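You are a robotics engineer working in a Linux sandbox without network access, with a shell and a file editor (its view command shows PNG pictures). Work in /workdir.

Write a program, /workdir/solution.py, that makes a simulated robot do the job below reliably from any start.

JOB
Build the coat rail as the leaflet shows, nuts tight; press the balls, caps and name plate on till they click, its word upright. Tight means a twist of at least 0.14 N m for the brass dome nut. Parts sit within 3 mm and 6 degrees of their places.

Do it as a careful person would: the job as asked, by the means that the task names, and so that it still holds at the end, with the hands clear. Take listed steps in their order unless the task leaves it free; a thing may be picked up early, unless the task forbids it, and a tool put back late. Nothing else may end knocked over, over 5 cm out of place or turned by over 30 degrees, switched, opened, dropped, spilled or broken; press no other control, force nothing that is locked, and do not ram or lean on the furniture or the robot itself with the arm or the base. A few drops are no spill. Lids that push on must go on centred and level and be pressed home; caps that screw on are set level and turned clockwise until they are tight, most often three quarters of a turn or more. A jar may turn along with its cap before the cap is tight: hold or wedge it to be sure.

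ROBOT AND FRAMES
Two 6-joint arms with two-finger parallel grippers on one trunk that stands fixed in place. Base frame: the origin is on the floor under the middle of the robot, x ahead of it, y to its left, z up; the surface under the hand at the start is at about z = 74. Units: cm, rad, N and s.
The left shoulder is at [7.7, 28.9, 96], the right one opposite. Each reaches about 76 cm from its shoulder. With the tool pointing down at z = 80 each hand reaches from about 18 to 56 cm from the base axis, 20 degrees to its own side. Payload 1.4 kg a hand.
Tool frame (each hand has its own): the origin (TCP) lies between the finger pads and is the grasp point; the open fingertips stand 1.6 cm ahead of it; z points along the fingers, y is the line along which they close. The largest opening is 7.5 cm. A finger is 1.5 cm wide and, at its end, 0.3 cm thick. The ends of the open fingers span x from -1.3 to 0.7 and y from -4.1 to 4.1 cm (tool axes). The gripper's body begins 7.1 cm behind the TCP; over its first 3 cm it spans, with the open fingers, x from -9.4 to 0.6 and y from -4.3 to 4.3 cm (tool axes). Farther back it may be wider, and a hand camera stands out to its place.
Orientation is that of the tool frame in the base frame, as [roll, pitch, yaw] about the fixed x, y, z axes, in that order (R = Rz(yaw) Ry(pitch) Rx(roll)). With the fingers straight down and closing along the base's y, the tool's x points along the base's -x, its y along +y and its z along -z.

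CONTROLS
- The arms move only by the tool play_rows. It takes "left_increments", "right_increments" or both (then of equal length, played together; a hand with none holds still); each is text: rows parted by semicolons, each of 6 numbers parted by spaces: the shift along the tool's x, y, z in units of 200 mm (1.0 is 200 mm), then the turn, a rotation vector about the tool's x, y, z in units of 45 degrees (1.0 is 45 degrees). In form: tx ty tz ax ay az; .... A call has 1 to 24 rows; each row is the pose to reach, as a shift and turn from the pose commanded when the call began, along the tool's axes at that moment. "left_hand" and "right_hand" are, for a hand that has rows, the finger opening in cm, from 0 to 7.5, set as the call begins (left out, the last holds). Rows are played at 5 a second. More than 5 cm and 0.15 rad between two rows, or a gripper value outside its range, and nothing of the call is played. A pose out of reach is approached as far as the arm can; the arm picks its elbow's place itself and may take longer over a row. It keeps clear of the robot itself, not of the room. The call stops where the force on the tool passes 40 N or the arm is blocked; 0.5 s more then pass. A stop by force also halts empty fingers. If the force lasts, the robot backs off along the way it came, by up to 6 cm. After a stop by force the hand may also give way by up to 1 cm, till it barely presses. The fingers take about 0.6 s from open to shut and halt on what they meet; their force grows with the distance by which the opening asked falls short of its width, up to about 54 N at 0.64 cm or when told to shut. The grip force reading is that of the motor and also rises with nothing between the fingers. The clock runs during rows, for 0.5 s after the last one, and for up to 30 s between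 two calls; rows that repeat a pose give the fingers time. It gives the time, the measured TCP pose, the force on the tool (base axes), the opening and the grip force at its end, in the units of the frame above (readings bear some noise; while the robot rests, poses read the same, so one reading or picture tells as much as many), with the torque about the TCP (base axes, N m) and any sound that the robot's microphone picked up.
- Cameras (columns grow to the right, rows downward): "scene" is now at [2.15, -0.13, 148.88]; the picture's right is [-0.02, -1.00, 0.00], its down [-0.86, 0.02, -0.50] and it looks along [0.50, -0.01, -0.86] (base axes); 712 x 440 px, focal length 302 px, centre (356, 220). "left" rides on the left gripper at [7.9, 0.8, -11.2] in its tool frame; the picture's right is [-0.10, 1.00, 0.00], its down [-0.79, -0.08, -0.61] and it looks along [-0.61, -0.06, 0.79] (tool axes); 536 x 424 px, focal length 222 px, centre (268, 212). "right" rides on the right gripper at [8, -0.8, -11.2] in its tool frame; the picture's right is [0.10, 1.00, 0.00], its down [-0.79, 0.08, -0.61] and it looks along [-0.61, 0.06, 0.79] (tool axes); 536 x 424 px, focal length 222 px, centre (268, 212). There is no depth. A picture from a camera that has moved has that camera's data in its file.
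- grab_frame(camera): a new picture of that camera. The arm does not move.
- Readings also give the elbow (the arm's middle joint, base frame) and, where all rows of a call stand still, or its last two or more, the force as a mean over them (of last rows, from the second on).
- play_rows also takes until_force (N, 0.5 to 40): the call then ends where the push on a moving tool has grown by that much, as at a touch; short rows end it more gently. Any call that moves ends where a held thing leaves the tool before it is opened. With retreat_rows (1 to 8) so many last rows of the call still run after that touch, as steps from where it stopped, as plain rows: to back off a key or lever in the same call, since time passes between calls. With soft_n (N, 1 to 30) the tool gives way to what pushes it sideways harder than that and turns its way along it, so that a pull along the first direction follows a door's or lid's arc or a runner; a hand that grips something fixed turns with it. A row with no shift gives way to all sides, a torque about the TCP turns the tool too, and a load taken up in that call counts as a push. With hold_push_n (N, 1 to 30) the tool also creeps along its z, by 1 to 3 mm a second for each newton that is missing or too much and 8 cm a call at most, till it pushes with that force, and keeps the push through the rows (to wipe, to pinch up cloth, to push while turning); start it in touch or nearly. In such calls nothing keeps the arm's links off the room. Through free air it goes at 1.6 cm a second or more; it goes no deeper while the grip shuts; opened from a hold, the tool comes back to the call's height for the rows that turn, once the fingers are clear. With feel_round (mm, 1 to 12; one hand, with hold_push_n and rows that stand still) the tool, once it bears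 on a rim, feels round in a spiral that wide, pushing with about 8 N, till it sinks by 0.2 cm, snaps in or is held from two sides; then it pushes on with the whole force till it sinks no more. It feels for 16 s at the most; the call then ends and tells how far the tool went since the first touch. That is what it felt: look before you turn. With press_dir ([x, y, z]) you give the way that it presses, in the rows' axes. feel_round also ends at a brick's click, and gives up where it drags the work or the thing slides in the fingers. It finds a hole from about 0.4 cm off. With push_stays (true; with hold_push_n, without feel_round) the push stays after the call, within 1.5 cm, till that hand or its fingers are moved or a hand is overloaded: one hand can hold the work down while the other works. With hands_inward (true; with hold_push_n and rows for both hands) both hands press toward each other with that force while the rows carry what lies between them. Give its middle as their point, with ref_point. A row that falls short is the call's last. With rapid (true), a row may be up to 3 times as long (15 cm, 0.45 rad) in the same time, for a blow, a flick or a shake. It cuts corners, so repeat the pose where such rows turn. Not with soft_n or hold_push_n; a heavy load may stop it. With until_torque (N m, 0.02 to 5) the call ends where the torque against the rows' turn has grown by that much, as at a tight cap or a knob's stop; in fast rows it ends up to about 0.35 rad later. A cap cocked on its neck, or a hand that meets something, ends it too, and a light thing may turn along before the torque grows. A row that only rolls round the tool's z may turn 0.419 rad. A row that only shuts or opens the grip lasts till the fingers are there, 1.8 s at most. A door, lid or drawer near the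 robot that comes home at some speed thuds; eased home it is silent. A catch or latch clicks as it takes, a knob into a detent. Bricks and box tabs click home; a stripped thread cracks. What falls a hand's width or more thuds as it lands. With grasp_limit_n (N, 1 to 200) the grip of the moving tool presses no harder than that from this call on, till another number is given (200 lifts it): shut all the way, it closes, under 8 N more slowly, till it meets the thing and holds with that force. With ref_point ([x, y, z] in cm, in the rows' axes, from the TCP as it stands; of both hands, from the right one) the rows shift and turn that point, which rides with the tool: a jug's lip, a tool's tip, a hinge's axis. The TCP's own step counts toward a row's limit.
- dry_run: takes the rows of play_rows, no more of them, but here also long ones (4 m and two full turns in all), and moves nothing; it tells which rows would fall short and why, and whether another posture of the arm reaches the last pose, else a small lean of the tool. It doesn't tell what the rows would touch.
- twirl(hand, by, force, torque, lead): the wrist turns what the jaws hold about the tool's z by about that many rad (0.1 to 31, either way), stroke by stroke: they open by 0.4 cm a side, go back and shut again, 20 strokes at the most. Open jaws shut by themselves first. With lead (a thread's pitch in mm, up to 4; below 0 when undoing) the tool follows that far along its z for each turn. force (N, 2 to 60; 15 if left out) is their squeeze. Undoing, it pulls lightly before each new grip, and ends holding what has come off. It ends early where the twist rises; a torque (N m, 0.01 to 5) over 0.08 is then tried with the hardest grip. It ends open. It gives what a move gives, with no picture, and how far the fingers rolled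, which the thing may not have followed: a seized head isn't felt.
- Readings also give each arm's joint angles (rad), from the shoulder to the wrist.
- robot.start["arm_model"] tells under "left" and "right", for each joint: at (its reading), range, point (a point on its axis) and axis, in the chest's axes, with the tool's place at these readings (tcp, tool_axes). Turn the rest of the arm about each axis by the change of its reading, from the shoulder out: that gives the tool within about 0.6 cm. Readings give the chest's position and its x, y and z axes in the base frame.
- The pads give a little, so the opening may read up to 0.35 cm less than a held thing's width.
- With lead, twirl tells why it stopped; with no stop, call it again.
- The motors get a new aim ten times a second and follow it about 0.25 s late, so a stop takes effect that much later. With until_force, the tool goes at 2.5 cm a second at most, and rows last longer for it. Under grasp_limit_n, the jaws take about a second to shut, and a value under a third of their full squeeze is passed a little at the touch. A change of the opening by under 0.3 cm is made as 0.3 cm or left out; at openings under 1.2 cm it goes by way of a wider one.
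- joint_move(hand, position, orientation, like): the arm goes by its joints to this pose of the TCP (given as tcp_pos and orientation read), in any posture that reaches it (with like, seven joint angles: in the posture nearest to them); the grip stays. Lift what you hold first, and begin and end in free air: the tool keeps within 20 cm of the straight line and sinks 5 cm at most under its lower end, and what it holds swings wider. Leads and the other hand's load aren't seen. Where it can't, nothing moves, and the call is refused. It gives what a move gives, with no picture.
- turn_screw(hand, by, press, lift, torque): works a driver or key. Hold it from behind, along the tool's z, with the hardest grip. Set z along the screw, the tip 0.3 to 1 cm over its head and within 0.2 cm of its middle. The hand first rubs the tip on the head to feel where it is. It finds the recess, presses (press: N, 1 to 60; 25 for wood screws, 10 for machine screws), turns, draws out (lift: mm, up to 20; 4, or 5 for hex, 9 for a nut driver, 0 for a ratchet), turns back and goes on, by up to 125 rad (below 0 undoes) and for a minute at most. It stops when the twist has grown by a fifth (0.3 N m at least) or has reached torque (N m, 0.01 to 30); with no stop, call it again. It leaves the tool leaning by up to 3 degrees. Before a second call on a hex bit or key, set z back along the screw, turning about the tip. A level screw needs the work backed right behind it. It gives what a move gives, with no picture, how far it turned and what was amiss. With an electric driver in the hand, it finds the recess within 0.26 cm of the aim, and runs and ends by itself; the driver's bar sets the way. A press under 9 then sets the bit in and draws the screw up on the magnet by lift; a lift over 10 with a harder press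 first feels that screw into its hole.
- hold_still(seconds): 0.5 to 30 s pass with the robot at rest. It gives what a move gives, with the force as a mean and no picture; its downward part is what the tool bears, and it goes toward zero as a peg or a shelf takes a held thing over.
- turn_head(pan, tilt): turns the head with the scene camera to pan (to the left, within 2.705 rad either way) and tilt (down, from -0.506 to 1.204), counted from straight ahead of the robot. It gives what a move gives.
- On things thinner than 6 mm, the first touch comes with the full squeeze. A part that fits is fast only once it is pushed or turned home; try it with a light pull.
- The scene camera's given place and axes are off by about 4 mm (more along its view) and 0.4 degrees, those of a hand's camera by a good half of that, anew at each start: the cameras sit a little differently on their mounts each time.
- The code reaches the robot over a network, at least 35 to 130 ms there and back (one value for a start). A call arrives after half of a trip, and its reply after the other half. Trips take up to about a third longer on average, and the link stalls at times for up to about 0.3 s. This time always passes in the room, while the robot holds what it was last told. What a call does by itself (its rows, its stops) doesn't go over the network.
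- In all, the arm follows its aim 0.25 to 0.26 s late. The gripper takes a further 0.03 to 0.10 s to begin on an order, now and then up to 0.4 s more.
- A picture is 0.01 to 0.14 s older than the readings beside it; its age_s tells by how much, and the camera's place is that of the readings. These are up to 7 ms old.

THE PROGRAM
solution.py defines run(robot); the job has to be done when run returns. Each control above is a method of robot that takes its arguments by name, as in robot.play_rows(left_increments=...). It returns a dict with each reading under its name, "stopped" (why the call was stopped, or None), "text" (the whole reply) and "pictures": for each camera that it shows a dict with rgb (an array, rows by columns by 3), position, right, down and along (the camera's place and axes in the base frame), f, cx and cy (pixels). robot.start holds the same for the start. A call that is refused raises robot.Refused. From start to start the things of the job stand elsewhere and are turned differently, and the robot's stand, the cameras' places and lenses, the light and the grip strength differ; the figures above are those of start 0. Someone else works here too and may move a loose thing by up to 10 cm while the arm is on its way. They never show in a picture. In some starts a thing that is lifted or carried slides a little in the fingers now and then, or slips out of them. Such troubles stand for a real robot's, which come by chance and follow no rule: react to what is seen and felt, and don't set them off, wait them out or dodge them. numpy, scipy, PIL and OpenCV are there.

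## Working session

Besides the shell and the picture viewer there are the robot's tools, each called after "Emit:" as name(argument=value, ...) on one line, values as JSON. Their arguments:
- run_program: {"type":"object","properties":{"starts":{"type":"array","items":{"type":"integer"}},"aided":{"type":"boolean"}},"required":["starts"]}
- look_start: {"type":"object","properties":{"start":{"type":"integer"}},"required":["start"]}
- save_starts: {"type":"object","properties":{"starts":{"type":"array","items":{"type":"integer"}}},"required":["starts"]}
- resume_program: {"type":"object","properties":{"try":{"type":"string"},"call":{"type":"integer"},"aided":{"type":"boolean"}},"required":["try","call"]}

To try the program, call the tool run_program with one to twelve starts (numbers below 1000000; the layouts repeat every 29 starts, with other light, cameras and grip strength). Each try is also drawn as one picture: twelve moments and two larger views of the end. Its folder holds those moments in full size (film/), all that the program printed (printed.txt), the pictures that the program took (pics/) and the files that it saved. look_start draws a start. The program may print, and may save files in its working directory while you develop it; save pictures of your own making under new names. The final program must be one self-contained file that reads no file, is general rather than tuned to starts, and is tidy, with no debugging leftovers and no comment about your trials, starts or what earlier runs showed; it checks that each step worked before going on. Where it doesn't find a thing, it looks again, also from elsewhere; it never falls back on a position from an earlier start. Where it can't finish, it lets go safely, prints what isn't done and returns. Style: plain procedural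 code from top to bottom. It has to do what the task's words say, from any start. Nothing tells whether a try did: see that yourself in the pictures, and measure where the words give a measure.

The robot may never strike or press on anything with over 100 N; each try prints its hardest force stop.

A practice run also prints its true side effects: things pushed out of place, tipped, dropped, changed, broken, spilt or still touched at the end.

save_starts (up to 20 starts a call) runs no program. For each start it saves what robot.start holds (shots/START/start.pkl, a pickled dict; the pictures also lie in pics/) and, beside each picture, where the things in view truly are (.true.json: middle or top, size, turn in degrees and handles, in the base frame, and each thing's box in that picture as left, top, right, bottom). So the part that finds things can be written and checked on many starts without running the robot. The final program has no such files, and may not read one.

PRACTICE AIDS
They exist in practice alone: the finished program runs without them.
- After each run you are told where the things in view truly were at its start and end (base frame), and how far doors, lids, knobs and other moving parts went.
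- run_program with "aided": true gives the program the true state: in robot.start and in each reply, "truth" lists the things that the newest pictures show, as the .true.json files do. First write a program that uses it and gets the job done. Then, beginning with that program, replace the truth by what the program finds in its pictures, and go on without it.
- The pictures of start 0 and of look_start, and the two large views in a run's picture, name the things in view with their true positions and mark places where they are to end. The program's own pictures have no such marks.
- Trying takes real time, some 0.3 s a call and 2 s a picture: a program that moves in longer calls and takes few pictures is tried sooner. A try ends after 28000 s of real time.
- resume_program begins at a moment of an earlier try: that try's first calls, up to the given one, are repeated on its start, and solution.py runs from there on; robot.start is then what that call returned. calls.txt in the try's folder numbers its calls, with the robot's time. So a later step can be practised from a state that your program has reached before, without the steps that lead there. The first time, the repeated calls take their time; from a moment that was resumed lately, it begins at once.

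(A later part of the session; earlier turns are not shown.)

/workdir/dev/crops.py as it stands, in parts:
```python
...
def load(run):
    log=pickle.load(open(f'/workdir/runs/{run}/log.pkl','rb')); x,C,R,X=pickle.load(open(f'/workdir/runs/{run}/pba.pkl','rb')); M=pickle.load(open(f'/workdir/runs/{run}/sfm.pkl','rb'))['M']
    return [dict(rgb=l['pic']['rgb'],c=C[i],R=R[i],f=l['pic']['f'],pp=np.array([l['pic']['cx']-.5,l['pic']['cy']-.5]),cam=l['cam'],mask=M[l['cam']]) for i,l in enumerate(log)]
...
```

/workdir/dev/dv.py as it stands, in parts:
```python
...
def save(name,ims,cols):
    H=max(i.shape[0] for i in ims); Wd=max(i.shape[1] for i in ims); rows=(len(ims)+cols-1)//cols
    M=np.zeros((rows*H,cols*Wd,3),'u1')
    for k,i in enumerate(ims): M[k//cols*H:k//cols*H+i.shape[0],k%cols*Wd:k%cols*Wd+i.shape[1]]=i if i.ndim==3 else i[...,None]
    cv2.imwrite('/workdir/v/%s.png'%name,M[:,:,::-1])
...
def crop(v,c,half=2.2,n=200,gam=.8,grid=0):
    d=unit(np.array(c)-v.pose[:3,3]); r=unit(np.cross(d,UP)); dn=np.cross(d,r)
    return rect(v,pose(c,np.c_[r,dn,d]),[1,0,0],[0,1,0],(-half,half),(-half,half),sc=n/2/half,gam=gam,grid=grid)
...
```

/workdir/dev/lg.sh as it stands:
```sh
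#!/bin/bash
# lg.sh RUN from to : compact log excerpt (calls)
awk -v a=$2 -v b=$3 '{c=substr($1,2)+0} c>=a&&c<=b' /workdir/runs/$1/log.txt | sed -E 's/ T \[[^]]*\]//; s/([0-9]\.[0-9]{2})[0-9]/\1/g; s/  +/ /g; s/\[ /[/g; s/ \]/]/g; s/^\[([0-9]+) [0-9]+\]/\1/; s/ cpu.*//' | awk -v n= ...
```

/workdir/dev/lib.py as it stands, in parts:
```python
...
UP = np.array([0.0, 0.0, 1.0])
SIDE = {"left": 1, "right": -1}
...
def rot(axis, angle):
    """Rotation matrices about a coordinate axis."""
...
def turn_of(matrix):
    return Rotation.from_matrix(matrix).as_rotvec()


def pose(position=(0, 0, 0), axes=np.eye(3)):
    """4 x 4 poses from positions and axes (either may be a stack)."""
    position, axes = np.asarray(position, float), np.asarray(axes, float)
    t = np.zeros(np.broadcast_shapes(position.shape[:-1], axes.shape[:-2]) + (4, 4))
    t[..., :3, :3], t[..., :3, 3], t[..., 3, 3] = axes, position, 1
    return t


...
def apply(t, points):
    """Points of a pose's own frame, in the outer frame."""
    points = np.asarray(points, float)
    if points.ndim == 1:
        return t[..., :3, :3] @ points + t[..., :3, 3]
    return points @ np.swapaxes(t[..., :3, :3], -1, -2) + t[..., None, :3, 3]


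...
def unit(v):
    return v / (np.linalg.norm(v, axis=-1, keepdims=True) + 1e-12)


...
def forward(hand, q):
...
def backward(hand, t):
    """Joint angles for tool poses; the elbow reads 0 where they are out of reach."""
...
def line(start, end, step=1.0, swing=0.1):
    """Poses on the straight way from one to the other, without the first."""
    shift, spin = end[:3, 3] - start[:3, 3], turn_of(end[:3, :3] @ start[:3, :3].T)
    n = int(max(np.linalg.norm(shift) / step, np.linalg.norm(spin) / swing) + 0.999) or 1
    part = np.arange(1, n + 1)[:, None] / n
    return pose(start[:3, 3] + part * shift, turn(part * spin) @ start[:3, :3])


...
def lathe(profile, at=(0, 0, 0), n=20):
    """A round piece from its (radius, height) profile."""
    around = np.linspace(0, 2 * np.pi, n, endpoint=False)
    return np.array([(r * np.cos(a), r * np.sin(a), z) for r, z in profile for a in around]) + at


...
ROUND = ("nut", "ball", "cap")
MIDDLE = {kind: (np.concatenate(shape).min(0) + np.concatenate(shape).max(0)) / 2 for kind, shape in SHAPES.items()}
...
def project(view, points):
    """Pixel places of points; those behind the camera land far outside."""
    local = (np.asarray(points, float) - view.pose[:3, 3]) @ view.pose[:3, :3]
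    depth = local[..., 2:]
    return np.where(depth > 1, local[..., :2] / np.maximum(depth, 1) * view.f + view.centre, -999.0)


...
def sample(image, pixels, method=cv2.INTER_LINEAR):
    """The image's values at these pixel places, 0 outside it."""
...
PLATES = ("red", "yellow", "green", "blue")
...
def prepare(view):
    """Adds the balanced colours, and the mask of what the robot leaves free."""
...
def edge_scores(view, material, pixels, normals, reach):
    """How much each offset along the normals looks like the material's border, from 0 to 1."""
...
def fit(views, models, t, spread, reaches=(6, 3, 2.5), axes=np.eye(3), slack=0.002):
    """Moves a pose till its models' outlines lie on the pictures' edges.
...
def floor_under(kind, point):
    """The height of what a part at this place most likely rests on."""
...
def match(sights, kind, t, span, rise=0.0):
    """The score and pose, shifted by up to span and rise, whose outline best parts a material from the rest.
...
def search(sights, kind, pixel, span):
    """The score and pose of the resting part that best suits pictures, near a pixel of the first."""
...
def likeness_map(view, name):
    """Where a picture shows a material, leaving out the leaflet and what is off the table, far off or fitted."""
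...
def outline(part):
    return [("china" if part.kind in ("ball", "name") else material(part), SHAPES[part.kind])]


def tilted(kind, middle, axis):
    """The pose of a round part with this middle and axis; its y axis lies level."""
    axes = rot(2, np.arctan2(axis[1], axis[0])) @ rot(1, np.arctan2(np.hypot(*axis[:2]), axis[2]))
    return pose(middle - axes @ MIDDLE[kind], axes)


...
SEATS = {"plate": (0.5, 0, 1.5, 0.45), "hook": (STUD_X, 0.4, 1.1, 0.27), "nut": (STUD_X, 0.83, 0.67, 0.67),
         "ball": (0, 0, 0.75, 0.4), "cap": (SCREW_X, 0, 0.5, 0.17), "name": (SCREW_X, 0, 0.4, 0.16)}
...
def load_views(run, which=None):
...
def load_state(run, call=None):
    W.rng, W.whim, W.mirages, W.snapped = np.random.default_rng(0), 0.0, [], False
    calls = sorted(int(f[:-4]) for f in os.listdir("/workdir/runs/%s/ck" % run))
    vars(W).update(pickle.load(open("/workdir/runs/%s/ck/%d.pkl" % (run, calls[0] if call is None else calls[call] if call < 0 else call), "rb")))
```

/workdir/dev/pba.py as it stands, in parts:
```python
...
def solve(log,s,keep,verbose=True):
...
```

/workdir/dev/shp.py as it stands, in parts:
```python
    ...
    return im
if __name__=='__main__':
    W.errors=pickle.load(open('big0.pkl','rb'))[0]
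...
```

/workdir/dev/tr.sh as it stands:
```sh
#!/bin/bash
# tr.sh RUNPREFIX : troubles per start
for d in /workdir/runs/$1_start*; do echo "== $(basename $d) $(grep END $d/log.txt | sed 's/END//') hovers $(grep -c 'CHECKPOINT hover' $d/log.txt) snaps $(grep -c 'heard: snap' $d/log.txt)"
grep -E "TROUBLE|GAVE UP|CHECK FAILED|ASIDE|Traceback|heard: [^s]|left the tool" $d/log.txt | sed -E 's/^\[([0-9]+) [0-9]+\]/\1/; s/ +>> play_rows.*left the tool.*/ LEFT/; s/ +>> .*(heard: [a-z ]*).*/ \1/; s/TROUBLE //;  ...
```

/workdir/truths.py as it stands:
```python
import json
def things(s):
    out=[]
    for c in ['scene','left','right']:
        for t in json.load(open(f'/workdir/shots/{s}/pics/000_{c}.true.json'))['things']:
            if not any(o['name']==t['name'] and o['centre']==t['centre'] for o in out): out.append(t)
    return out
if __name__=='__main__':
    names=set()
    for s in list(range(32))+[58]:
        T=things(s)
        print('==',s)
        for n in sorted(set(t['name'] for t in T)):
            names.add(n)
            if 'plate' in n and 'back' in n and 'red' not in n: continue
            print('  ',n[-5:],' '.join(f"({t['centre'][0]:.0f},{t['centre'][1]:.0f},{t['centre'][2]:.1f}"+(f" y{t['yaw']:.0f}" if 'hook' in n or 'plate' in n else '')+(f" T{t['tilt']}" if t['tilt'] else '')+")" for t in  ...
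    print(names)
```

View /workdir/v/a.png

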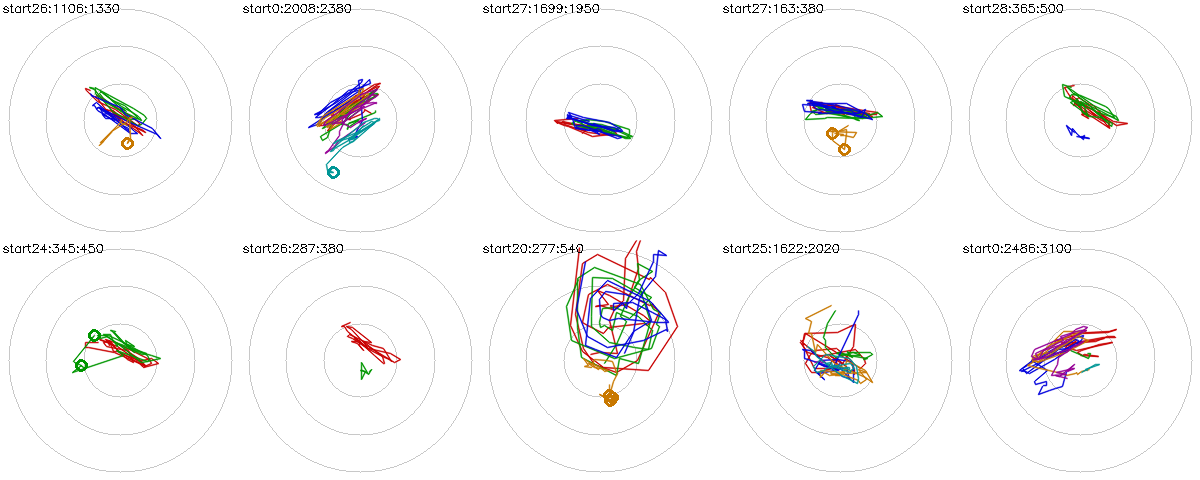

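```bash
cd /workdir/dev; ./lg.sh 029_start22 1138 1160 1 | cut -c1-70; ./lg.sh 029_start27 1412 1433 1 | cut -c1-70 | awk 'NR%2'; python3 - <<'EOF'
import re,glob,collections,numpy as np
for f in sorted(glob.glob('/workdir/runs/029_start*/log.txt')):
    out=[];L=open(f).read().split('\n');kind=None
    for i,l in enumerate(L):
        m=re.search(r'CHECKPOINT hover (\w+)',l)
        if m: kind=m.group(1); n=0
        m=re.search(r'hover \[.*yaw (\S+) pitch (\S+)',l)
        if m: p=m.group(2)
        m=re.search(r'(push|work)[^\[]*\[([^\]]*)\] F \[([^\]]*)\]',l)
        if m: F=[float(a) for a in m.group(3).split()]; n+=m.group(1)=='push'
        if 'heard: snap' in l: out.append('%s%.0f/%.0f n%d p%s'%(kind[0],F[2],np.hypot(*F[:2]),n,p))
    print(f.split('start')[1].split('/')[0],' | '.join(out))
EOF
```

```text
1138 work 0 1.00 [-0.02 -0.01 0.12] F [-1.2 -2.3 0.4] gap 2.03
1139 work 0 1.20 [0.01 -0.05 0.07] F [-0.4 -1.2 2.8] gap 2.03
1140 work 0 1.40 [0.00 -0.02 -0.] F [-0.3 -0.8 7.5] gap 2.03
1141 push [-0.01 -0.03 -0.05] F [-2.3 -3. 8.3] gap 2.03
1142 push [-0.00 -0.02 -0.13] F [-3. -4.6 13.3] gap 2.03
1143 push [-0.02 -0.02 -0.16] F [-4.1 -4.2 12.5] gap 2.03
1144 push [-0.04 -0.00 -0.21] F [-4.5 -4.6 14.6] gap 2.03
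1145 push [-0.04 -0.01 -0.23] F [-4.1 -4.8 15.8] gap 2.03
1146 push [-0.07 0.01 -0.30] F [-5.3 -7. 18.] gap 2.03
1147 push [-0.07 0.00 -0.34] F [-5.1 -6.7 18.] gap 2.03
1148 push [-0.05 0.01 -0.39] F [-5.3 -7.4 20.1] gap 2.03
1149 push [-0.06 0.01 -0.44] F [-5.1 -7.8 21.4] gap 2.03
1150 push [-0.05 0.01 -0.47] F [-4.9 -7.9 21.6] gap 2.03
1151 push [-0.04 0.01 -0.50] F [-6.3 -7.8 22.4] gap 2.03
1152 push [-0.04 0.02 -0.53] F [-6.4 -8.3 23.6] gap 2.03
1153 push [-0.05 0.00 -0.56] F [-6.9 -9.9 22.] gap 2.03
1154 push [-0.09 0.03 -0.61] F [-6.8 -9.3 24.2] gap 2.03
1155 push [-0.08 0.03 -0.63] F [-6.9 -9.2 24.] gap 2.03
1156 push [-0.08 -0.00 -0.62] F [-7.3 -9. 23.5] gap 2.03
1160 TROUBLE a ball does not snap in
1412 work 0 1.20 [-0.02 0.07 0.01] F [-1.1 -1. 3.3] gap 2.03
1414 push [-0.08 0.16 -0.10] F [-2.8 -3.7 9.2] gap 2.03
1416 push [-0.09 0.17 -0.22] F [-5.4 -6.2 12.3] gap 2.03
1418 push [-0.12 0.13 -0.28] F [-6.5 -7. 11.6] gap 2.03
1420 push [-0.14 0.16 -0.32] F [-5.5 -5.7 13.2] gap 2.03
1422 push [-0.18 0.17 -0.42] F [-6.2 -7.2 16.] gap 2.03
1424 push [-0.21 0.23 -0.48] F [-5.9 -8.7 18.] gap 2.03
1426 push [-0.17 0.19 -0.47] F [-4.8 -6. 16.] gap 2.03
1428 push [-0.12 0.09 -0.55] F [-4.5 -4.8 16.9] gap 2.03
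1433 TROUBLE a ball does not snap in
0 b16/0 n4 p10 | b12/6 n5 p50 | b13/6 n4 p40 | b22/6 n7 p30 | c23/2 n5 p10 | c17/7 n7 p40 | n22/3 n8 p20
20 b19/7 n6 p30 | c14/4 n4 p30 | c24/11 n31 p40
21 b10/5 n2 p50 | b21/2 n5 p10 | b22/2 n6 p10 | b24/11 n15 p40 | c15/9 n5 p51 | c18/8 n7 p40 | n18/2 n5 p18
22 b22/3 n4 p10 | b13/5 n3 p41 | b20/3 n6 p20 | c17/1 n3 p10 | c19/3 n4 p20 | n18/5 n4 p19
23 b23/1 n5 p10 | b13/7 n2 p41 | b23/5 n4 p20 | c25/9 n8 p40 | c10/2 n1 p29 | n10/2 n2 p19
24 b12/0 n1 p10 | b13/4 n2 p40 | b22/8 n7 p30 | b17/2 n4 p19 | c14/3 n2 p39 | c19/1 n5 p20 | n20/2 n4 p19
25 b8/2 n1 p10 | b14/3 n2 p20 | b16/7 n6 p40 | b14/1 n3 p20 | c14/8 n5 p49 | c20/8 n7 p39 | n23/2 n6 p18
26 b12/3 n1 p30 | b9/1 n1 p10 | b25/4 n7 p20 | b17/3 n4 p20 | c24/8 n9 p50 | c14/1 n3 p10 | n21/2 n3 p19
27 b7/1 n1 p-10 | b20/3 n5 p10 | b14/2 n3 p20 | b15/5 n4 p20 | c24/6 n9 p-10 | c18/1 n5 p19 | n25/3 n7 p20
28 b20/1 n3 p10 | b25/5 n4 p20 | b24/4 n7 p20 | c20/9 n7 p50 | c26/1 n5 p10 | n24/1 n6 p-0
```

```bash
cd /workdir/dev; cat > t32.py <<'EOF'
from dv import *
import glob
def jac(hand,q):
    d=np.eye(6)*1e-4; a=forward(hand,q); b=forward(hand,q+d)
    return np.c_[(b[:,:3,3]-a[:3,3])/1e-4, turn_of(b[:,:3,:3]@a[:3,:3].T)/1e-4].T
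for f in sorted(glob.glob('../runs/029_start*/rows.pkl')):
    R=[r for r in pickle.load(open(f,'rb')) if r[0].startswith(('push','work'))]
    out=''
    for hand in SIDE:
        X=[];Y=[]
        for what,c,h,kind,aim,read,F,T in R:
            if h!=hand: continue
            q=backward(h,read); X.append(q-backward(h,aim)); Y.append(jac(h,q).T@np.r_[F,100*np.array(T)])
        if len(X)<20: continue
        X=np.array(X);Y=np.array(Y); ks=[];
        for j in range(6):
            A=np.c_[X[:,j],np.ones(len(X))]; k=np.linalg.lstsq(A,Y[:,j],rcond=None)[0]; ks.append('%5.0f(%3.0f,%2.0f)'%(k[0]/100,k[1],np.std(Y[:,j]-A@k)))
        out+='\n  '+hand[0]+' '+' '.join(ks)+'  maxdq '+str(np.abs(X).max(0).round(2))
    print(f.split('start')[1].split('/')[0],out)
EOF
python3 t32.py | head -18
```

```text
0 
  l   108(  2,42)   322(-40,156)    54(-113,156)    12( -0,44)    13(  4,12)     7(  0, 7)  maxdq [0.01 0.04 0.03 0.08 0.12 0.03]
  r   131(-29,59)   236(-164,165)    45(-137,124)    14(  9,44)    14(  2,13)     7( -1, 8)  maxdq [0.01 0.04 0.03 0.05 0.16 0.03]
20 
  l   107(-18,52)    50(-253,217)    15(-106,149)    16( 13,66)     8(  3,15)     7( -1, 5)  maxdq [0.01 0.03 0.03 0.19 0.04 0.01]
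  r   130( -7,30)   449(-89,107)   191(-175,127)    13(-41,32)    25( -5,11)     6(  0, 2)  maxdq [0.   0.03 0.02 0.11 0.01 0.  ]
21 
  l   100(  7,42)   398(-49,153)   135(-37,97)     9(  1,32)    16(  3,11)     7( -1, 4)  maxdq [0.01 0.02 0.02 0.04 0.05 0.01]
  r   201(-26,42)   363(-42,80)   267(-233,153)    11(-24,30)    13( -2,12)     6(  2, 4)  maxdq [0.01 0.04 0.01 0.11 0.05 0.02]
22 
  l     1( -3,34)   277(-84,153)    19(-50,133)     6(  8,38)     4(  2,10)     7(  0, 6)  maxdq [0.   0.02 0.03 0.03 0.02 0.01]
  r   201(-10,35)   172(-490,295)    74(-277,185)    16(-66,70)    17(-11,14)     9(  1, 4)  maxdq [0.   0.03 0.02 0.11 0.02 0.01]
23 
  l   240( 10,40)   341(-10,115)   115(-66,123)     7(  5,31)    14(  2,10)     7( -1, 5)  maxdq [0.01 0.03 0.01 0.03 0.09 0.01]
24 
  l    45(  6,34)   255(-78,110)    49(-64,92)    17(  2,35)    11( -1,11)     5(  0, 5)  maxdq [0.   0.02 0.02 0.03 0.04 0.02]
  r   -57(-15,29)   396(-113,119)   144(-67,166)     5(  7,33)    21( -6,10)     6(  1, 4)  maxdq [0.   0.03 0.02 0.03 0.01 0.01]
25 
```

```bash
cd /workdir/dev; cat > t33.py <<'EOF'
import re,glob,sys,pickle,numpy as np,collections
from dv import *
res=collections.defaultdict(list)
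for d in sorted(sum([glob.glob('../runs/%s_start*'%r) for r in sys.argv[1].split(',')],[])):
    R={r[1]:r for r in pickle.load(open(d+'/rows.pkl','rb')) if r[0].startswith('work')}
    kind=None; got=False
    for l in open(d+'/log.txt'):
        m=re.search(r'CHECKPOINT hover (\w+)',l)
        if m: kind=m.group(1); got=False; hv=lasth; first=None
        m=re.search(r'hover \[([^\]]*)\].*yaw (\S+) pitch (\S+)',l)
        if m: lasth=np.array([float(a) for a in m.group(1).split()]).reshape(-1,3).mean(0),float(m.group(3))
        m=re.search(r'^\[(\d+) \d+\]\s+work (\d+)[^\[]*\[([^\]]*)\] F \[([^\]]*)\]',l)
        if m and not got and kind:
            p=np.array([float(a) for a in m.group(3).split()]); F=float(m.group(4).split()[2])
            if p[2]<SEATS[kind][3] and F>4:
                got=True; r=R[int(m.group(1))]; q=backward(r[2],r[5]); A=rot(2,q[0]).T
                res[kind].append([*(A@p)[:2],*p[:2],hv[1],int(m.group(2)),r[2]=='left',*(A@hv[0])[:2]])
for k,v in res.items():
    v=np.array(v); print(k,len(v),'rad/tan/x/y mean',v[:,:4].mean(0).round(2),'sd',v[:,:4].std(0).round(2),'direct %d'%(v[:,5]==0).sum(),'hover',v[:,7:].mean(0).round(2), 'corr pitch %.2f'%np.corrcoef(v[:,0],v[:,4])[0,1])
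    for h in (0,1): w=v[v[:,6]==h]; print('    ',h,len(w),w[:,:4].mean(0).round(2) if len(w) else '')
    print('     searched:',v[v[:,5]>0][:,:2].round(2).tolist())
EOF
python3 t33.py 028,029 2>&1 | grep -v Warn
```

```text
cap 29 rad/tan/x/y mean [-0.02 -0.04 -0.01 -0.04] sd [0.06 0.1  0.06 0.1 ] direct 26 hover [-0.    0.01] corr pitch -0.22
     0 15 [0.01 0.01 0.   0.01]
     1 14 [-0.04 -0.09 -0.01 -0.1 ]
     searched: [[-0.07, 0.05], [-0.04, -0.25], [-0.14, 0.0]]
name 25 rad/tan/x/y mean [ 0.02 -0.03  0.02 -0.03] sd [0.14 0.19 0.14 0.19] direct 11 hover [-0.01 -0.01] corr pitch 0.12
     0 0 
     1 25 [ 0.02 -0.03  0.02 -0.03]
     searched: [[0.19, -0.5], [-0.21, -0.34], [-0.13, 0.08], [-0.1, 0.07], [-0.1, 0.25], [-0.03, 0.16], [-0.03, 0.18], [-0.04, -0.1], [0.04, -0.09], [0.32, 0.1], [0.35, -0.06], [0.34, 0.12], [0.05, 0.23], [-0.02, 0.17]]
plate 50 rad/tan/x/y mean [-0.04 -0.01 -0.04  0.  ] sd [0.05 0.08 0.07 0.07] direct 45 hover [-0.02 -0.01] corr pitch 0.02
     0 2 [-0.05 -0.02 -0.03 -0.04]
     1 48 [-0.04 -0.01 -0.04  0.01]
     searched: [[-0.08, -0.13], [-0.07, 0.16], [0.02, -0.12], [-0.11, -0.14], [-0.1, 0.01]]
hook 48 rad/tan/x/y mean [ 0.03  0.01  0.03 -0.  ] sd [0.06 0.07 0.07 0.07] direct 43 hover [-0.   -0.01] corr pitch 0.49
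     0 0 
     1 48 [ 0.03  0.01  0.03 -0.  ]
     searched: [[-0.01, 0.09], [0.14, -0.04], [-0.12, 0.17], [0.06, -0.04], [0.13, 0.17]]
ball 49 rad/tan/x/y mean [-0.06  0.06 -0.07  0.06] sd [0.13 0.1  0.13 0.09] direct 32 hover [-0.    0.01] corr pitch 0.19
     0 16 [ 0.    0.07 -0.05  0.06]
     1 33 [-0.09  0.05 -0.09  0.06]
     searched: [[-0.09, -0.04], [-0.14, 0.03], [-0.1, 0.05], [-0.13, -0.06], [-0.08, -0.0], [-0.06, 0.25], [-0.18, 0.33], [-0.11, 0.22], [-0.83, 0.35], [-0.11, 0.08], [-0.07, 0.06], [-0.04, -0.04], [-0.13, -0.0], [-0.06, 0.17], [-0.02, 0.06], [-0.14, 0.05], [0.16, 0.29]]
```

```bash
cd /workdir/dev
./lg.sh 029_start0 715 890 1 | grep -E "examine|truth|plan|put|shut|TROUBLE" | cut -c1-125 | head -42
```

```text
723 examine left nut [32. -12. 74.85] -> [32.14 -12.10 75.39] tilt 0 yaw 0 [0.57 0.61 0.48]
723 truth [32.0, -12.3, 74.8] err [0.15 0.2 0.59] yaw 143.00 tilt 180
723 plan left staged 4.34 3.64 yaw -150 pitch 10 [2.14]
729 shut 2.07 2.14
731 put [32. -12. 74.] tilt 0 0.00 4.33 0.00
743 examine left nut [32. -12. 74.85] -> [31.84 -12.12 75.46] tilt 0 yaw 0 [0.58 0.52 0.54]
743 truth [31.7, -12.2, 74.8] err [0.14 0.08 0.66] yaw -67.00 tilt 180
743 plan left staged 4.34 3.64 yaw -140 pitch 10 [2.14]
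748 shut 2.03 2.14
750 put [32. -12. 74.] tilt 0 0.00 4.33 0.00
763 examine left nut [32. -12. 74.85] -> [31.76 -12.06 75.41] tilt 0 yaw -0 [0.53 0.48 0.52]
763 truth [31.7, -12.2, 74.8] err [0.07 0.13 0.62] yaw 74.00 tilt 180
763 plan left staged 4.34 3.64 yaw -150 pitch 10 [2.14]
768 shut 2.07 2.14
770 put [32. -12. 74.] tilt 0 0.00 4.33 0.00
782 examine left nut [32. -12. 74.85] -> [31.90 -11.99 75.39] tilt 0 yaw -0 [0.53 0.53 0.55]
782 truth [31.7, -12.2, 74.9] err [0.2 0.21 0.5] yaw -137.00 tilt 180
782 plan left staged 4.34 3.64 yaw 20 pitch 10 [2.14]
789 shut 2.07 2.14
791 put [32. -12. 74.] tilt 0 0.00 4.33 0.00
803 examine left nut [32. -12. 74.85] -> [32.17 -11.92 75.36] tilt 0 yaw 0 [0.51 0.51 0.49]
803 truth [32.0, -12.1, 74.8] err [0.17 0.18 0.56] yaw -156.00 tilt 180
803 plan left staged 4.34 3.64 yaw -90 pitch 10 [2.14]
808 shut 2.07 2.14
810 put [32. -12. 74.] tilt 0 0.00 4.33 0.00
823 examine left nut [32. -12. 74.85] -> [32.05 -12.22 74.87] tilt 179 yaw 113 [0.56 0.60 0.49]
823 truth [31.9, -12.4, 74.8] err [0.16 0.18 0.07] yaw -66.00 tilt 180
831 examine right nut [32.05 -12.22 74.87] -> [31.88 -12.18 75.50] tilt 0 yaw -0 [0.42 0.23 0.28]
831 truth [31.9, -12.4, 74.8] err [-0.01 0.21 0.7] yaw -66.00 tilt 180
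831 plan right staged 4.34 3.64 yaw 90 pitch 10 [2.14]
837 shut 2.07 2.14
839 put [32. -12. 74.] tilt 0 0.00 4.33 0.00
853 examine left nut [32. -12. 74.85] -> [32.33 -11.78 74.97] tilt 177 yaw 107 [0.55 0.52 0.6]
853 truth [32.2, -12.1, 74.8] err [0.14 0.31 0.18] yaw -156.00 tilt 180
861 examine right nut [32.33 -11.78 74.97] -> [32.34 -11.82 75.19] tilt 0 yaw -0 [0.52 0.5 0.12]
861 truth [32.2, -12.1, 74.8] err [0.15 0.28 0.39] yaw -156.00 tilt 180
861 plan right staged 4.34 3.64 yaw 20 pitch 10 [2.14]
866 shut 2.07 2.14
868 put [32. -12. 74.] tilt 0 0.00 4.33 0.00
884 examine left nut [32. -12. 74.85] -> [31.82 -12.13 75.37] tilt 0 yaw 0 [0.59 0.48 0.23]
884 truth [31.7, -12.3, 74.8] err [0.13 0.16 0.57] yaw -176.00 tilt 180
884 TROUBLE a nut cannot be turned upright
```

```bash
cd /workdir/dev; ./lg.sh 029_start23 590 830 1 | grep -E "examine|truth|plan|put|TROUBLE" | cut -c1-125 | head -32
```

```text
592 truth [50.8, 39.5, 78.3] err [-0.14 0.09 0.04] yaw 2.00 tilt 0
601 examine left nut [34.40 -3.09 74.85] -> [34.17 -2.77 75.32] tilt 0 yaw 0 [0.42 0.49 0.35]
601 truth [34.1, -2.8, 74.8] err [0.08 0.02 0.52] yaw 9.00 tilt 180
601 plan left staged 3.97 3.64 yaw -10 pitch 10 [2.14]
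608 put [26. 58.5 74.] tilt 0 0.00 3.96 0.00
621 examine left nut [26. 58.5 74.85] -> [25.74 58.47 75.31] tilt 0 yaw -0 [0.54 0.49 0.46]
621 truth [25.9, 58.5, 74.9] err [-0.16 -0.02 0.42] yaw 18.00 tilt 180
621 plan left staged 3.97 3.64 yaw 70 pitch 10 [2.14]
628 put [26. 58.5 74.] tilt 0 0.00 3.96 0.00
640 examine left nut [26. 58.5 74.85] -> [26.00 58.56 75.41] tilt 0 yaw 0 [0.53 0.27 0.24]
640 truth [26.1, 58.6, 74.8] err [-0.09 -0.04 0.61] yaw -51.00 tilt 180
640 plan left staged 3.97 3.64 yaw 110 pitch 10 [2.14]
647 put [26. 58.5 74.] tilt 0 0.00 3.96 0.00
659 examine left nut [26. 58.5 74.85] -> [25.95 58.49 75.39] tilt 0 yaw 0 [0.45 0.18 0.27]
659 truth [26.1, 58.5, 74.9] err [-0.15 -0. 0.5] yaw -162.00 tilt 179
659 plan left staged 3.97 3.64 yaw 110 pitch 10 [2.14]
666 put [26. 58.5 74.] tilt 0 0.00 3.96 0.00
678 examine left nut [26. 58.5 74.85] -> [25.89 58.55 75.41] tilt 0 yaw 0 [0.57 0.15 0.29]
678 truth [26.1, 58.6, 74.8] err [-0.21 -0.05 0.61] yaw 87.00 tilt 180
678 plan left staged 3.97 3.64 yaw -20 pitch 10 [2.14]
685 put [26. 58.5 74.] tilt 0 0.00 3.96 0.00
697 examine left nut [26. 58.5 74.85] -> [25.93 58.45 75.39] tilt 0 yaw 0 [0.55 0.56 0.27]
697 truth [26.2, 58.5, 74.8] err [-0.27 -0.04 0.6] yaw 107.00 tilt 180
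697 plan left staged 3.97 3.64 yaw 70 pitch 10 [2.14]
704 put [26. 58.5 74.] tilt 0 0.00 3.96 0.00
716 examine left nut [26. 58.5 74.85] -> [25.89 58.49 75.45] tilt 0 yaw 0 [0.56 0.56 0.19]
716 truth [26.1, 58.5, 74.8] err [-0.21 -0.01 0.65] yaw 38.00 tilt 180
716 plan left staged 3.97 3.64 yaw 130 pitch 10 [2.14]
723 put [26. 58.5 74.] tilt 0 0.00 3.96 0.00
736 examine left nut [26. 58.5 74.85] -> [25.97 58.56 75.42] tilt 0 yaw 0 [0.58 0.17 0.44]
736 truth [26.1, 58.6, 74.9] err [-0.13 -0.03 0.53] yaw -92.00 tilt 180
736 plan left staged 3.97 3.64 yaw -30 pitch 10 [2.14]
```

```bash
cd /workdir/dev; cat dv.py | head -60; cat > t34.py <<'EOF'
"""dataset of examines: (run, view ids, kind, prior middle, result, truth)"""
from dv import *
import glob,re
out=[]
for d in sorted(sum([glob.glob('/workdir/runs/%s_start*'%r) for r in sys.argv[1].split(',')],[])):
    run=d.split('/')[-1]; meta=pickle.load(open(d+'/views.pkl','rb'))
    ids=[m['n'] for m in meta if m['tag']=='examine' and m['camera']!='scene']
    L=open(d+'/log.txt').read().split('\n'); k=0
    for i,l in enumerate(L):
        m=re.search(r'^\[(\d+) \d+\] examine (\w+) (\w+) \[([^\]]*)\] -> \[([^\]]*)\] tilt (\S+)',l)
        if not m: continue
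        prior=np.array(m.group(4).split(),float)
        while k+2<len(ids):
            g=[meta[j] for j in ids[k:k+3]]
            px=[project(SimpleNamespace(**v),prior) for v in g]
            if ids[k+2]-ids[k]==2 and all(v['camera']==m.group(2) and 110<p[0]<430 and 40<p[1]<150 and np.linalg.norm(v['pose'][:3,3]-prior)<30 for v,p in zip(g,px)): break
            k+=1
        else: break
        t=re.search(r'truth \[([^\]]*)\] err.*yaw (\S+) tilt (\S+)',L[i+1])
        out.append(dict(run=run,call=int(m.group(1)),ids=ids[k:k+3],mat=m.group(3),prior=prior,got=np.array(m.group(5).split(),float),tilt=float(m.group(6)),
                        true=np.array(t.group(1).split(','),float) if t else None,tyaw=float(t.group(2)) if t else None,ttilt=float(t.group(3)) if t else None))
        k+=3
pickle.dump(out,open('exam.pkl','wb'))
import collections
print(collections.Counter(o['mat'] for o in out))
for kind in ('nut','ball'):
    v=[o for o in out if o['mat']==kind and o['true'] is not None and np.linalg.norm(o['true']-o['got'])<2]
    print(kind,len(v),collections.Counter((int(round(o['ttilt']/15)*15),int(round(o['tilt']/15)*15)) for o in v))
EOF
python3 t34.py 028,029
```

```text
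from lib import *
def rect(v,T,ax,ay,rx,ry,sc=30,gam=.6,off=(0,0,0),grid=1):
    """picture redrawn on a plane of frame T; ax -> columns, ay -> rows (vectors in T)"""
    a,b=np.meshgrid(np.arange(rx[0],rx[1],1/sc),np.arange(ry[0],ry[1],1/sc))
    P=apply(T,(a[...,None]*np.array(ax,float)+b[...,None]*np.array(ay,float)+off).reshape(-1,3)).reshape(a.shape+(3,))
    im=(255*(sample(v.rgb,project(v,P),cv2.INTER_CUBIC)/255.)**gam).astype('u1').copy()
    o=im.copy()
    if grid:
      for x in np.arange(np.ceil(rx[0]),rx[1],grid):
        c=int(round((x-rx[0])*sc)); cv2.line(o,(c,0),(c,im.shape[0]),(255,0,0) if x==0 else (0,255,255),1)
        cv2.putText(im,'%g'%x,(c+1,10),0,.33,(255,0,0),1)
      for y in np.arange(np.ceil(ry[0]),ry[1],grid):
        c=int(round((y-ry[0])*sc)); cv2.line(o,(0,c),(im.shape[1],c),(255,0,0) if y==0 else (0,255,255),1)
        cv2.putText(im,'%g'%y,(1,c-1),0,.33,(255,0,0),1)
    return cv2.addWeighted(im,.75,o,.25,0)
def save(name,ims,cols):
    H=max(i.shape[0] for i in ims); Wd=max(i.shape[1] for i in ims); rows=(len(ims)+cols-1)//cols
    M=np.zeros((rows*H,cols*Wd,3),'u1')
    for k,i in enumerate(ims): M[k//cols*H:k//cols*H+i.shape[0],k%cols*Wd:k%cols*Wd+i.shape[1]]=i if i.ndim==3 else i[...,None]
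    cv2.imwrite('/workdir/v/%s.png'%name,M[:,:,::-1])
def sview(pic):
    v=SimpleNamespace(camera='scene',rgb=pic['rgb'],f=pic['f'],centre=np.array([pic['cx'],pic['cy']])-.5)
    v.given=v.pose=pose(pic['position'],Rotation.from_matrix(np.c_[pic['right'],pic['down'],pic['along']]).as_matrix()); return v
from importlib.machinery import SourceFileLoader
things=SourceFileLoader('t','/workdir/truths.py').load_module().things
def old_views(run):
    out=[]
    for e in pickle.load(open('/workdir/runs/%s/log.pkl'%run,'rb')):
        v=sview(e['pic']); v.camera=e['cam']; v.tag=e.get('tag')
        if v.camera!='scene':
            W.reply=e['read']; v.q=motors(v.camera); v.gap=gap(v.camera); v.tool=true_pose(v.camera,v.q); v.pose=v.tool@mount(v.camera)
        out.append(v)
    return out
def crop(v,c,half=2.2,n=200,gam=.8,grid=0):
    d=unit(np.array(c)-v.pose[:3,3]); r=unit(np.cross(d,UP)); dn=np.cross(d,r)
    return rect(v,pose(c,np.c_[r,dn,d]),[1,0,0],[0,1,0],(-half,half),(-half,half),sc=n/2/half,gam=gam,grid=grid)
COL=dict(plate=(255,255,255),hook=(255,0,255),nut=(255,0,0),ball=(0,0,255),cap=(0,255,0),name=(255,128,0))
def draw(v,parts,sc=3,box=None,fix=True):
    im=cv2.resize(v.rgb,None,fx=sc,fy=sc,interpolation=cv2.INTER_CUBIC); allp=[]
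    L=[(SHAPES[p.kind],p.pose,COL[p.kind],'%.2f'%getattr(p,'score',0)) for p in parts]
    if fix: L+=[([slab(*JIG,-2.4,-1.8)],W.rail,(0,255,255),''),([slab(*RACK,-.6,0)],W.rack,(0,255,255),''),([slab(*BOARD,-.9,0)],W.board,(0,255,255),''),([SHEET],W.leaflet,(0,255,255),'')]
    for sh,t,c,txt in L:
        px=contour(v,sh,t,1)[1]
        for p in px: cv2.circle(im,tuple(np.round((p+.5)*sc-.5).astype(int)),0,c,1)
        if len(px):
            cv2.putText(im,txt,tuple((px.max(0)*sc).astype(int)),0,.35,c,1); allp.append(px)
    allp=np.concatenate(allp); lo=np.maximum(allp.min(0)-12,0)*sc; hi=(allp.max(0)+12)*sc
    return im[int(lo[1]):int(hi[1]),int(lo[0]):int(hi[0])]
def load21(s):
    run='021_start%s'%s; load_state(run,999); V=load_views(run)
    for v in V:
        if v.camera=='scene': v.pose=head_pose(v,W.head_error)
        else: v.tool=true_pose(v.camera,v.q); v.pose=v.tool@mount(v.camera)
    return V
def views_between(run,a,b):
    V=load_views(run); return [v for v in V if a<int(os.path.basename(v.file).split('_')[0])<=b]
def over_img(v,models,t,sc=2,box=(0,20,536,300)):
    im=cv2.resize((255*(v.rgb/255.)**.75).astype('u1'),None,fx=sc,fy=sc,interpolation=cv2.INTER_CUBIC)
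    for m,sh in models:
        for p in contour(v,sh,t,1.5)[1]: cv2.circle(im,tuple(np.round((p+.5)*sc-.5).astype(int)),0,(0,255,255),1)
Counter({'nut': 151, 'ball': 106, 'hook': 84, 'cap': 63, 'name': 39, 'blue': 23, 'green': 16, 'red': 16, 'yellow': 14})
nut 146 Counter({(0, 0): 88, (180, 0): 33, (180, 180): 7, (90, 90): 6, (15, 15): 3, (30, 30): 3, (135, 135): 1, (135, 150): 1, (90, 45): 1, (15, 0): 1, (90, 105): 1, (30, 150): 1})
ball 93 Counter({(0, 0): 63, (90, 90): 14, (90, 75): 4, (150, 150): 3, (180, 180): 3, (90, 0): 2, (90, 30): 1, (60, 45): 1, (165, 165): 1, (90, 105): 1})
```

```bash
cd /workdir/dev; cat >> dv.py <<'EOF'
def ex_views(o):
    V=load_views(o['run'],o['ids']); load_state(o['run'])
    cks=sorted(int(f[:-4]) for f in os.listdir('/workdir/runs/%s/ck'%o['run'])); load_state(o['run'],max([c for c in cks if c<=o['call']] or cks[:1]))
    return [prepare(v) for v in V]
def ex_part(o):
    kind='plate' if o['mat'] in PLATES else o['mat']
    return SimpleNamespace(kind=kind,colour=o['mat'] if kind=='plate' else None,pose=pose(o['prior']-MIDDLE[kind]))
EOF
cat > t35.py <<'EOF'
from dv import *
E=pickle.load(open('exam.pkl','rb')); ims=[]
S=[o for o in E if o['true'] is not None and np.linalg.norm(o['true']-o['got'])<2 and o['mat'] in('nut','ball')]
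bad=[o for o in S if abs(o['ttilt']-o['tilt'])>25]
sel=[o for o in bad if o['ttilt']==180][::9]+[o for o in bad if o['ttilt']!=180]
for o in sel:
    for v in ex_views(o):
        im=crop(v,o['true'],2,110); cv2.putText(im,'%s %d>%d'%(o['run'][9:],o['ttilt'],o['tilt']),(1,10),0,.35,(255,0,0)); ims.append(im)
save('a',ims,9)
EOF
python3 t35.py
```

```text
(no output)
```

View /workdir/v/a.png

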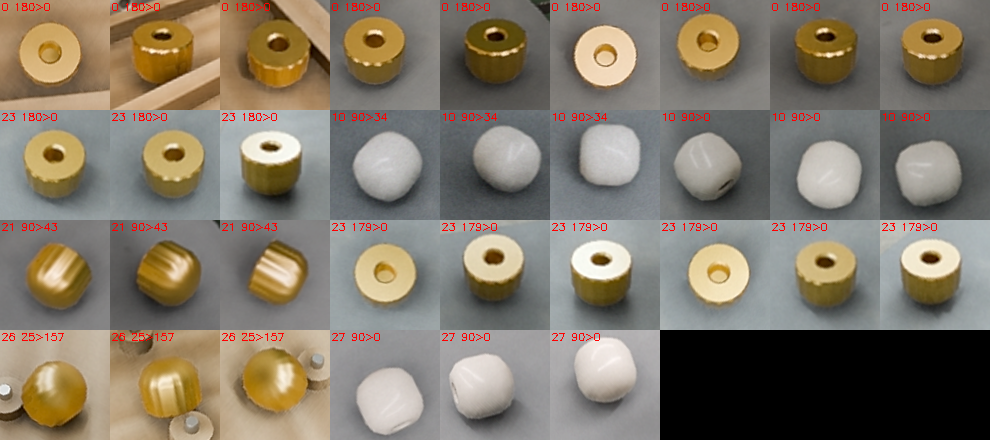

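```bash
cd /workdir/dev; export OMP_NUM_THREADS=1 OPENBLAS_NUM_THREADS=1; cat > t36.py <<'EOF'
"""cache small crops of round-part examines"""
from dv import *
E=pickle.load(open('exam.pkl','rb')); out=[]
for o in E:
    if o['mat'] not in ROUND: continue
    if o['mat']=='cap': o['true']=o['got']; o['ttilt']=0
    if o['true'] is None or np.linalg.norm(o['true']-o['got'])>2: continue
    V=ex_views(o); part=ex_part(o)
    sights=[(v,likeness_map(v,outline(part)[0][0])) for v in V]
    t=match(sights,part.kind,tilted(part.kind,o['prior'],UP),1.25,1.75)[1]
    W2=[]
    for v in V:
        c=project(v,o['got']).round().astype(int); lo=np.maximum(c-45,0); sl=(slice(lo[1],c[1]+45),slice(lo[0],c[0]+45))
        W2.append(SimpleNamespace(camera=v.camera,pose=v.pose,f=v.f,centre=v.centre-lo,rgb=v.rgb[sl].copy(),colours=v.colours[sl].copy(),free=v.free[sl].copy(),q=v.q))
    out.append(dict(o,V=W2,t=t,floor=floor_under(part.kind,o['got'])))
pickle.dump(out,open('round.pkl','wb')); print(len(out))
EOF
time python3 t36.py
```

```text
302
real	1m13.222s
user	1m4.855s
sys	0m7.925s
```

```bash
cd /workdir/dev; export OMP_NUM_THREADS=1 OPENBLAS_NUM_THREADS=1; cat > rnd.py <<'EOF'
from dv import *
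CIRCLE = lathe([(1, 0)], n=48)
PROFILES={"nut":[(1.06, 0), (1.06, 1.07), (0.84, 1.4), (0.27, 1.7)],"ball":[(0.62, 0), (1.1, 0.43), (1.1, 1.35), (0.9, 1.72), (0.45, 2.0)],"cap":[(1.03, 0), (1.03, 0.88), (0.78, 1.15)]}
def rim(view, name, middle):
    along = unit(middle - view.pose[:3, 3])
    right = unit(np.cross(view.pose[:3, 1], along))
    ways = CIRCLE @ [right, np.cross(along, right), along]
    basis = np.c_[CIRCLE[:, :2], np.ones(48)]
    size=1.05
    for reach in (0.5, 0.35, 0.3):
        pixels = project(view, middle + size * ways)
        outward = (project(view, middle + (size+.1) * ways) - pixels) * 10
        scale = np.linalg.norm(outward, axis=1)
        offsets, scores = edge_scores(view, name, pixels, unit(outward), round(2*reach * scale.mean())/2)
        trust = scores.max(1) * sample(view.free, pixels, cv2.INTER_NEAREST)
        near = np.maximum(scores - 0.6 * scores.max(1, keepdims=True), 0) * (np.abs(offsets - offsets[scores.argmax(1), None]) < 1.6) + 1e-9
        radii = size + near @ offsets / near.sum(1) / scale
        seen = middle
        x = np.array([0,0,size])
        for _ in range(3):
            weights = trust / (1 + ((radii - basis @ x) / 0.15) ** 2) + 1e-6
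            x = np.linalg.solve(basis.T * weights @ basis + .1*np.eye(3), basis.T @ (weights * radii)+.1*np.array([0,0,size]))
        middle = middle + x[0] * ways[0] + x[1] * ways[12]
    return seen, ways, radii, trust
def model(profile,mz,axes,ways):
    r,z=np.array(profile).T
    c=axes@ways.T
    h=(c[...,None]*(z-mz)+np.sqrt(np.maximum(1-c*c,0))[...,None]*r).max(-1)
    return np.min([np.roll(h,k,-1)/np.cos(k*np.pi/24) for k in range(-6,7)],0)
def misfit(profile,mz,axes,rm,sig=.025):
    seen,ways,radii,trust=rm
    basis = np.c_[CIRCLE[:, :2], np.ones(48)]
    d=radii-model(profile,mz,axes,ways); res=d-np.median(d,-1,keepdims=True)
    for s in (.15,.06,.04):
        w=trust/(1+(res/s)**2)+1e-6
        x=np.linalg.solve(np.einsum('ni,ij,ik->njk',w,basis,basis)+np.diag([.01,.01,1]),((w*d)@basis)[...,None])[...,0]
        res=d-x@basis.T
    return np.log1p((res/sig)**2)@trust+(x[:,2]/.04)**2, x, res
if __name__=='__main__':
    S=pickle.load(open('round.pkl','rb'))
    for o in S:
        kind=o['mat']; part=SimpleNamespace(kind=kind,colour=None)
        up,q=fit(o['V'],outline(part),o['t'],[.3,.3,.3,1e-4,1e-4,1e-4]); o['mid']=apply(up,MIDDLE[kind]); o['q']=q
        o['rims']=[rim(v,outline(part)[0][0],o['mid']) for v in o['V']]
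    pickle.dump(S,open('round2.pkl','wb'))
    from scipy.optimize import minimize
    for kind in ('ball','nut','cap'):
        K=[o for o in S if o['mat']==kind]; K=[o for o in K if o['ttilt']<3][:45]+[o for o in K if o['ttilt']>=3][:40]
        prof=np.array({'ball':[(.62,0),(.9,.17),(1.08,.5),(1.1,1.),(1.08,1.4),(.9,1.72),(.45,2)],'nut':[(.95,0),(1.06,.1),(1.06,1.07),(.84,1.4),(.6,1.58),(.27,1.7)],'cap':[(1.03,0),(1.03,.88),(.95,1.04),(.78,1.15)]}[kind]); mz=MIDDLE[kind][2]
        for it in range(2):
            for o in K:
                A=np.array([rot(2,a)@rot(1,np.radians(o['ttilt']))@UP for a in np.radians(np.arange(0,360,4) if 3<=o['ttilt']<178 else [0])])
                o['axis']=A[sum(misfit(prof,mz,A,r)[0] for r in o['rims']).argmin()]
            def f(p):
                p=p.reshape(-1,2); out=[]
                for o in K:
                    for r in o['rims']:
                        c,x,res=misfit(p,mz,o['axis'][None],r); out+=[res[0]*np.sqrt(r[3]),x[0,2:]]
                return np.concatenate(out+[(p-prof).ravel()*.1,[3*p[0,1]]])
            print(kind,'old',np.median(np.abs(f(prof.ravel()))).round(4))
            r=least_squares(f,prof.ravel(),loss='cauchy',f_scale=.025,max_nfev=8,diff_step=None,x_scale=.05,jac=lambda p:np.array([(f(p+.01*e)-f(p-.01*e))/.02 for e in np.eye(len(p))]).T); prof=r.x.reshape(-1,2)
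            print(np.median(np.abs(r.fun)).round(4),prof.round(2).tolist(),flush=True)
EOF
time python3 rnd.py
```

```text
ball old 0.0125
0.0074 [[0.65, 0.05], [0.93, 0.26], [1.05, 0.52], [1.12, 1.29], [1.1, 1.45], [1.01, 1.73], [0.58, 2.07]]
ball old 0.0072
0.0071 [[0.62, 0.04], [0.92, 0.26], [1.04, 0.52], [1.12, 1.31], [1.1, 1.45], [1.01, 1.73], [0.61, 2.07]]
nut old 0.0127
0.0093 [[1.0, 0.12], [1.05, 0.22], [1.04, 1.15], [0.93, 1.46], [0.63, 1.72], [-0.16, 1.7]]
nut old 0.0093
0.0092 [[1.01, 0.14], [1.06, 0.27], [1.04, 1.16], [0.93, 1.45], [0.65, 1.71], [-0.16, 1.7]]
cap old 0.0108
0.0068 [[0.98, 0.06], [1.06, 0.97], [0.89, 1.21], [0.84, 1.25]]
cap old 0.0068
0.0068 [[0.98, 0.07], [1.06, 0.98], [0.88, 1.22], [0.84, 1.26]]
real	1m30.349s
user	1m29.907s
sys	0m0.347s
```

```bash
cd /workdir/dev; export OMP_NUM_THREADS=1 OPENBLAS_NUM_THREADS=1; sed -i 's|    return seen, ways, radii, trust|    return seen, unit(ways - 1.05 * along / np.linalg.norm(seen - view.pose[:3, 3])), radii, trust|; s|\[3\*p\[0,1\]\]|[30*p[0,1]]|' rnd.py; time python3 rnd.py
```

```text
ball old 0.0113
0.0064 [[0.7, 0.0], [0.98, 0.25], [1.07, 0.5], [1.1, 0.89], [1.1, 1.36], [0.96, 1.72], [0.55, 2.02]]
ball old 0.0063
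0.0063 [[0.7, 0.0], [0.98, 0.25], [1.07, 0.5], [1.1, 0.81], [1.1, 1.36], [0.96, 1.73], [0.55, 2.02]]
nut old 0.0115
0.0074 [[0.96, 0.11], [1.06, 0.21], [1.03, 1.2], [0.92, 1.48], [0.69, 1.68], [0.9, 1.5]]
nut old 0.0074
0.007 [[1.0, 0.14], [1.06, 0.24], [1.04, 1.18], [0.95, 1.44], [0.63, 1.73], [0.87, 1.55]]
cap old 0.009
0.0067 [[1.02, 0.07], [1.03, 0.99], [0.96, 1.08], [0.8, 1.25]]
cap old 0.0067
0.0067 [[1.02, 0.07], [1.03, 0.99], [0.95, 1.09], [0.8, 1.25]]
real	1m40.431s
user	1m39.532s
sys	0m0.405s
```

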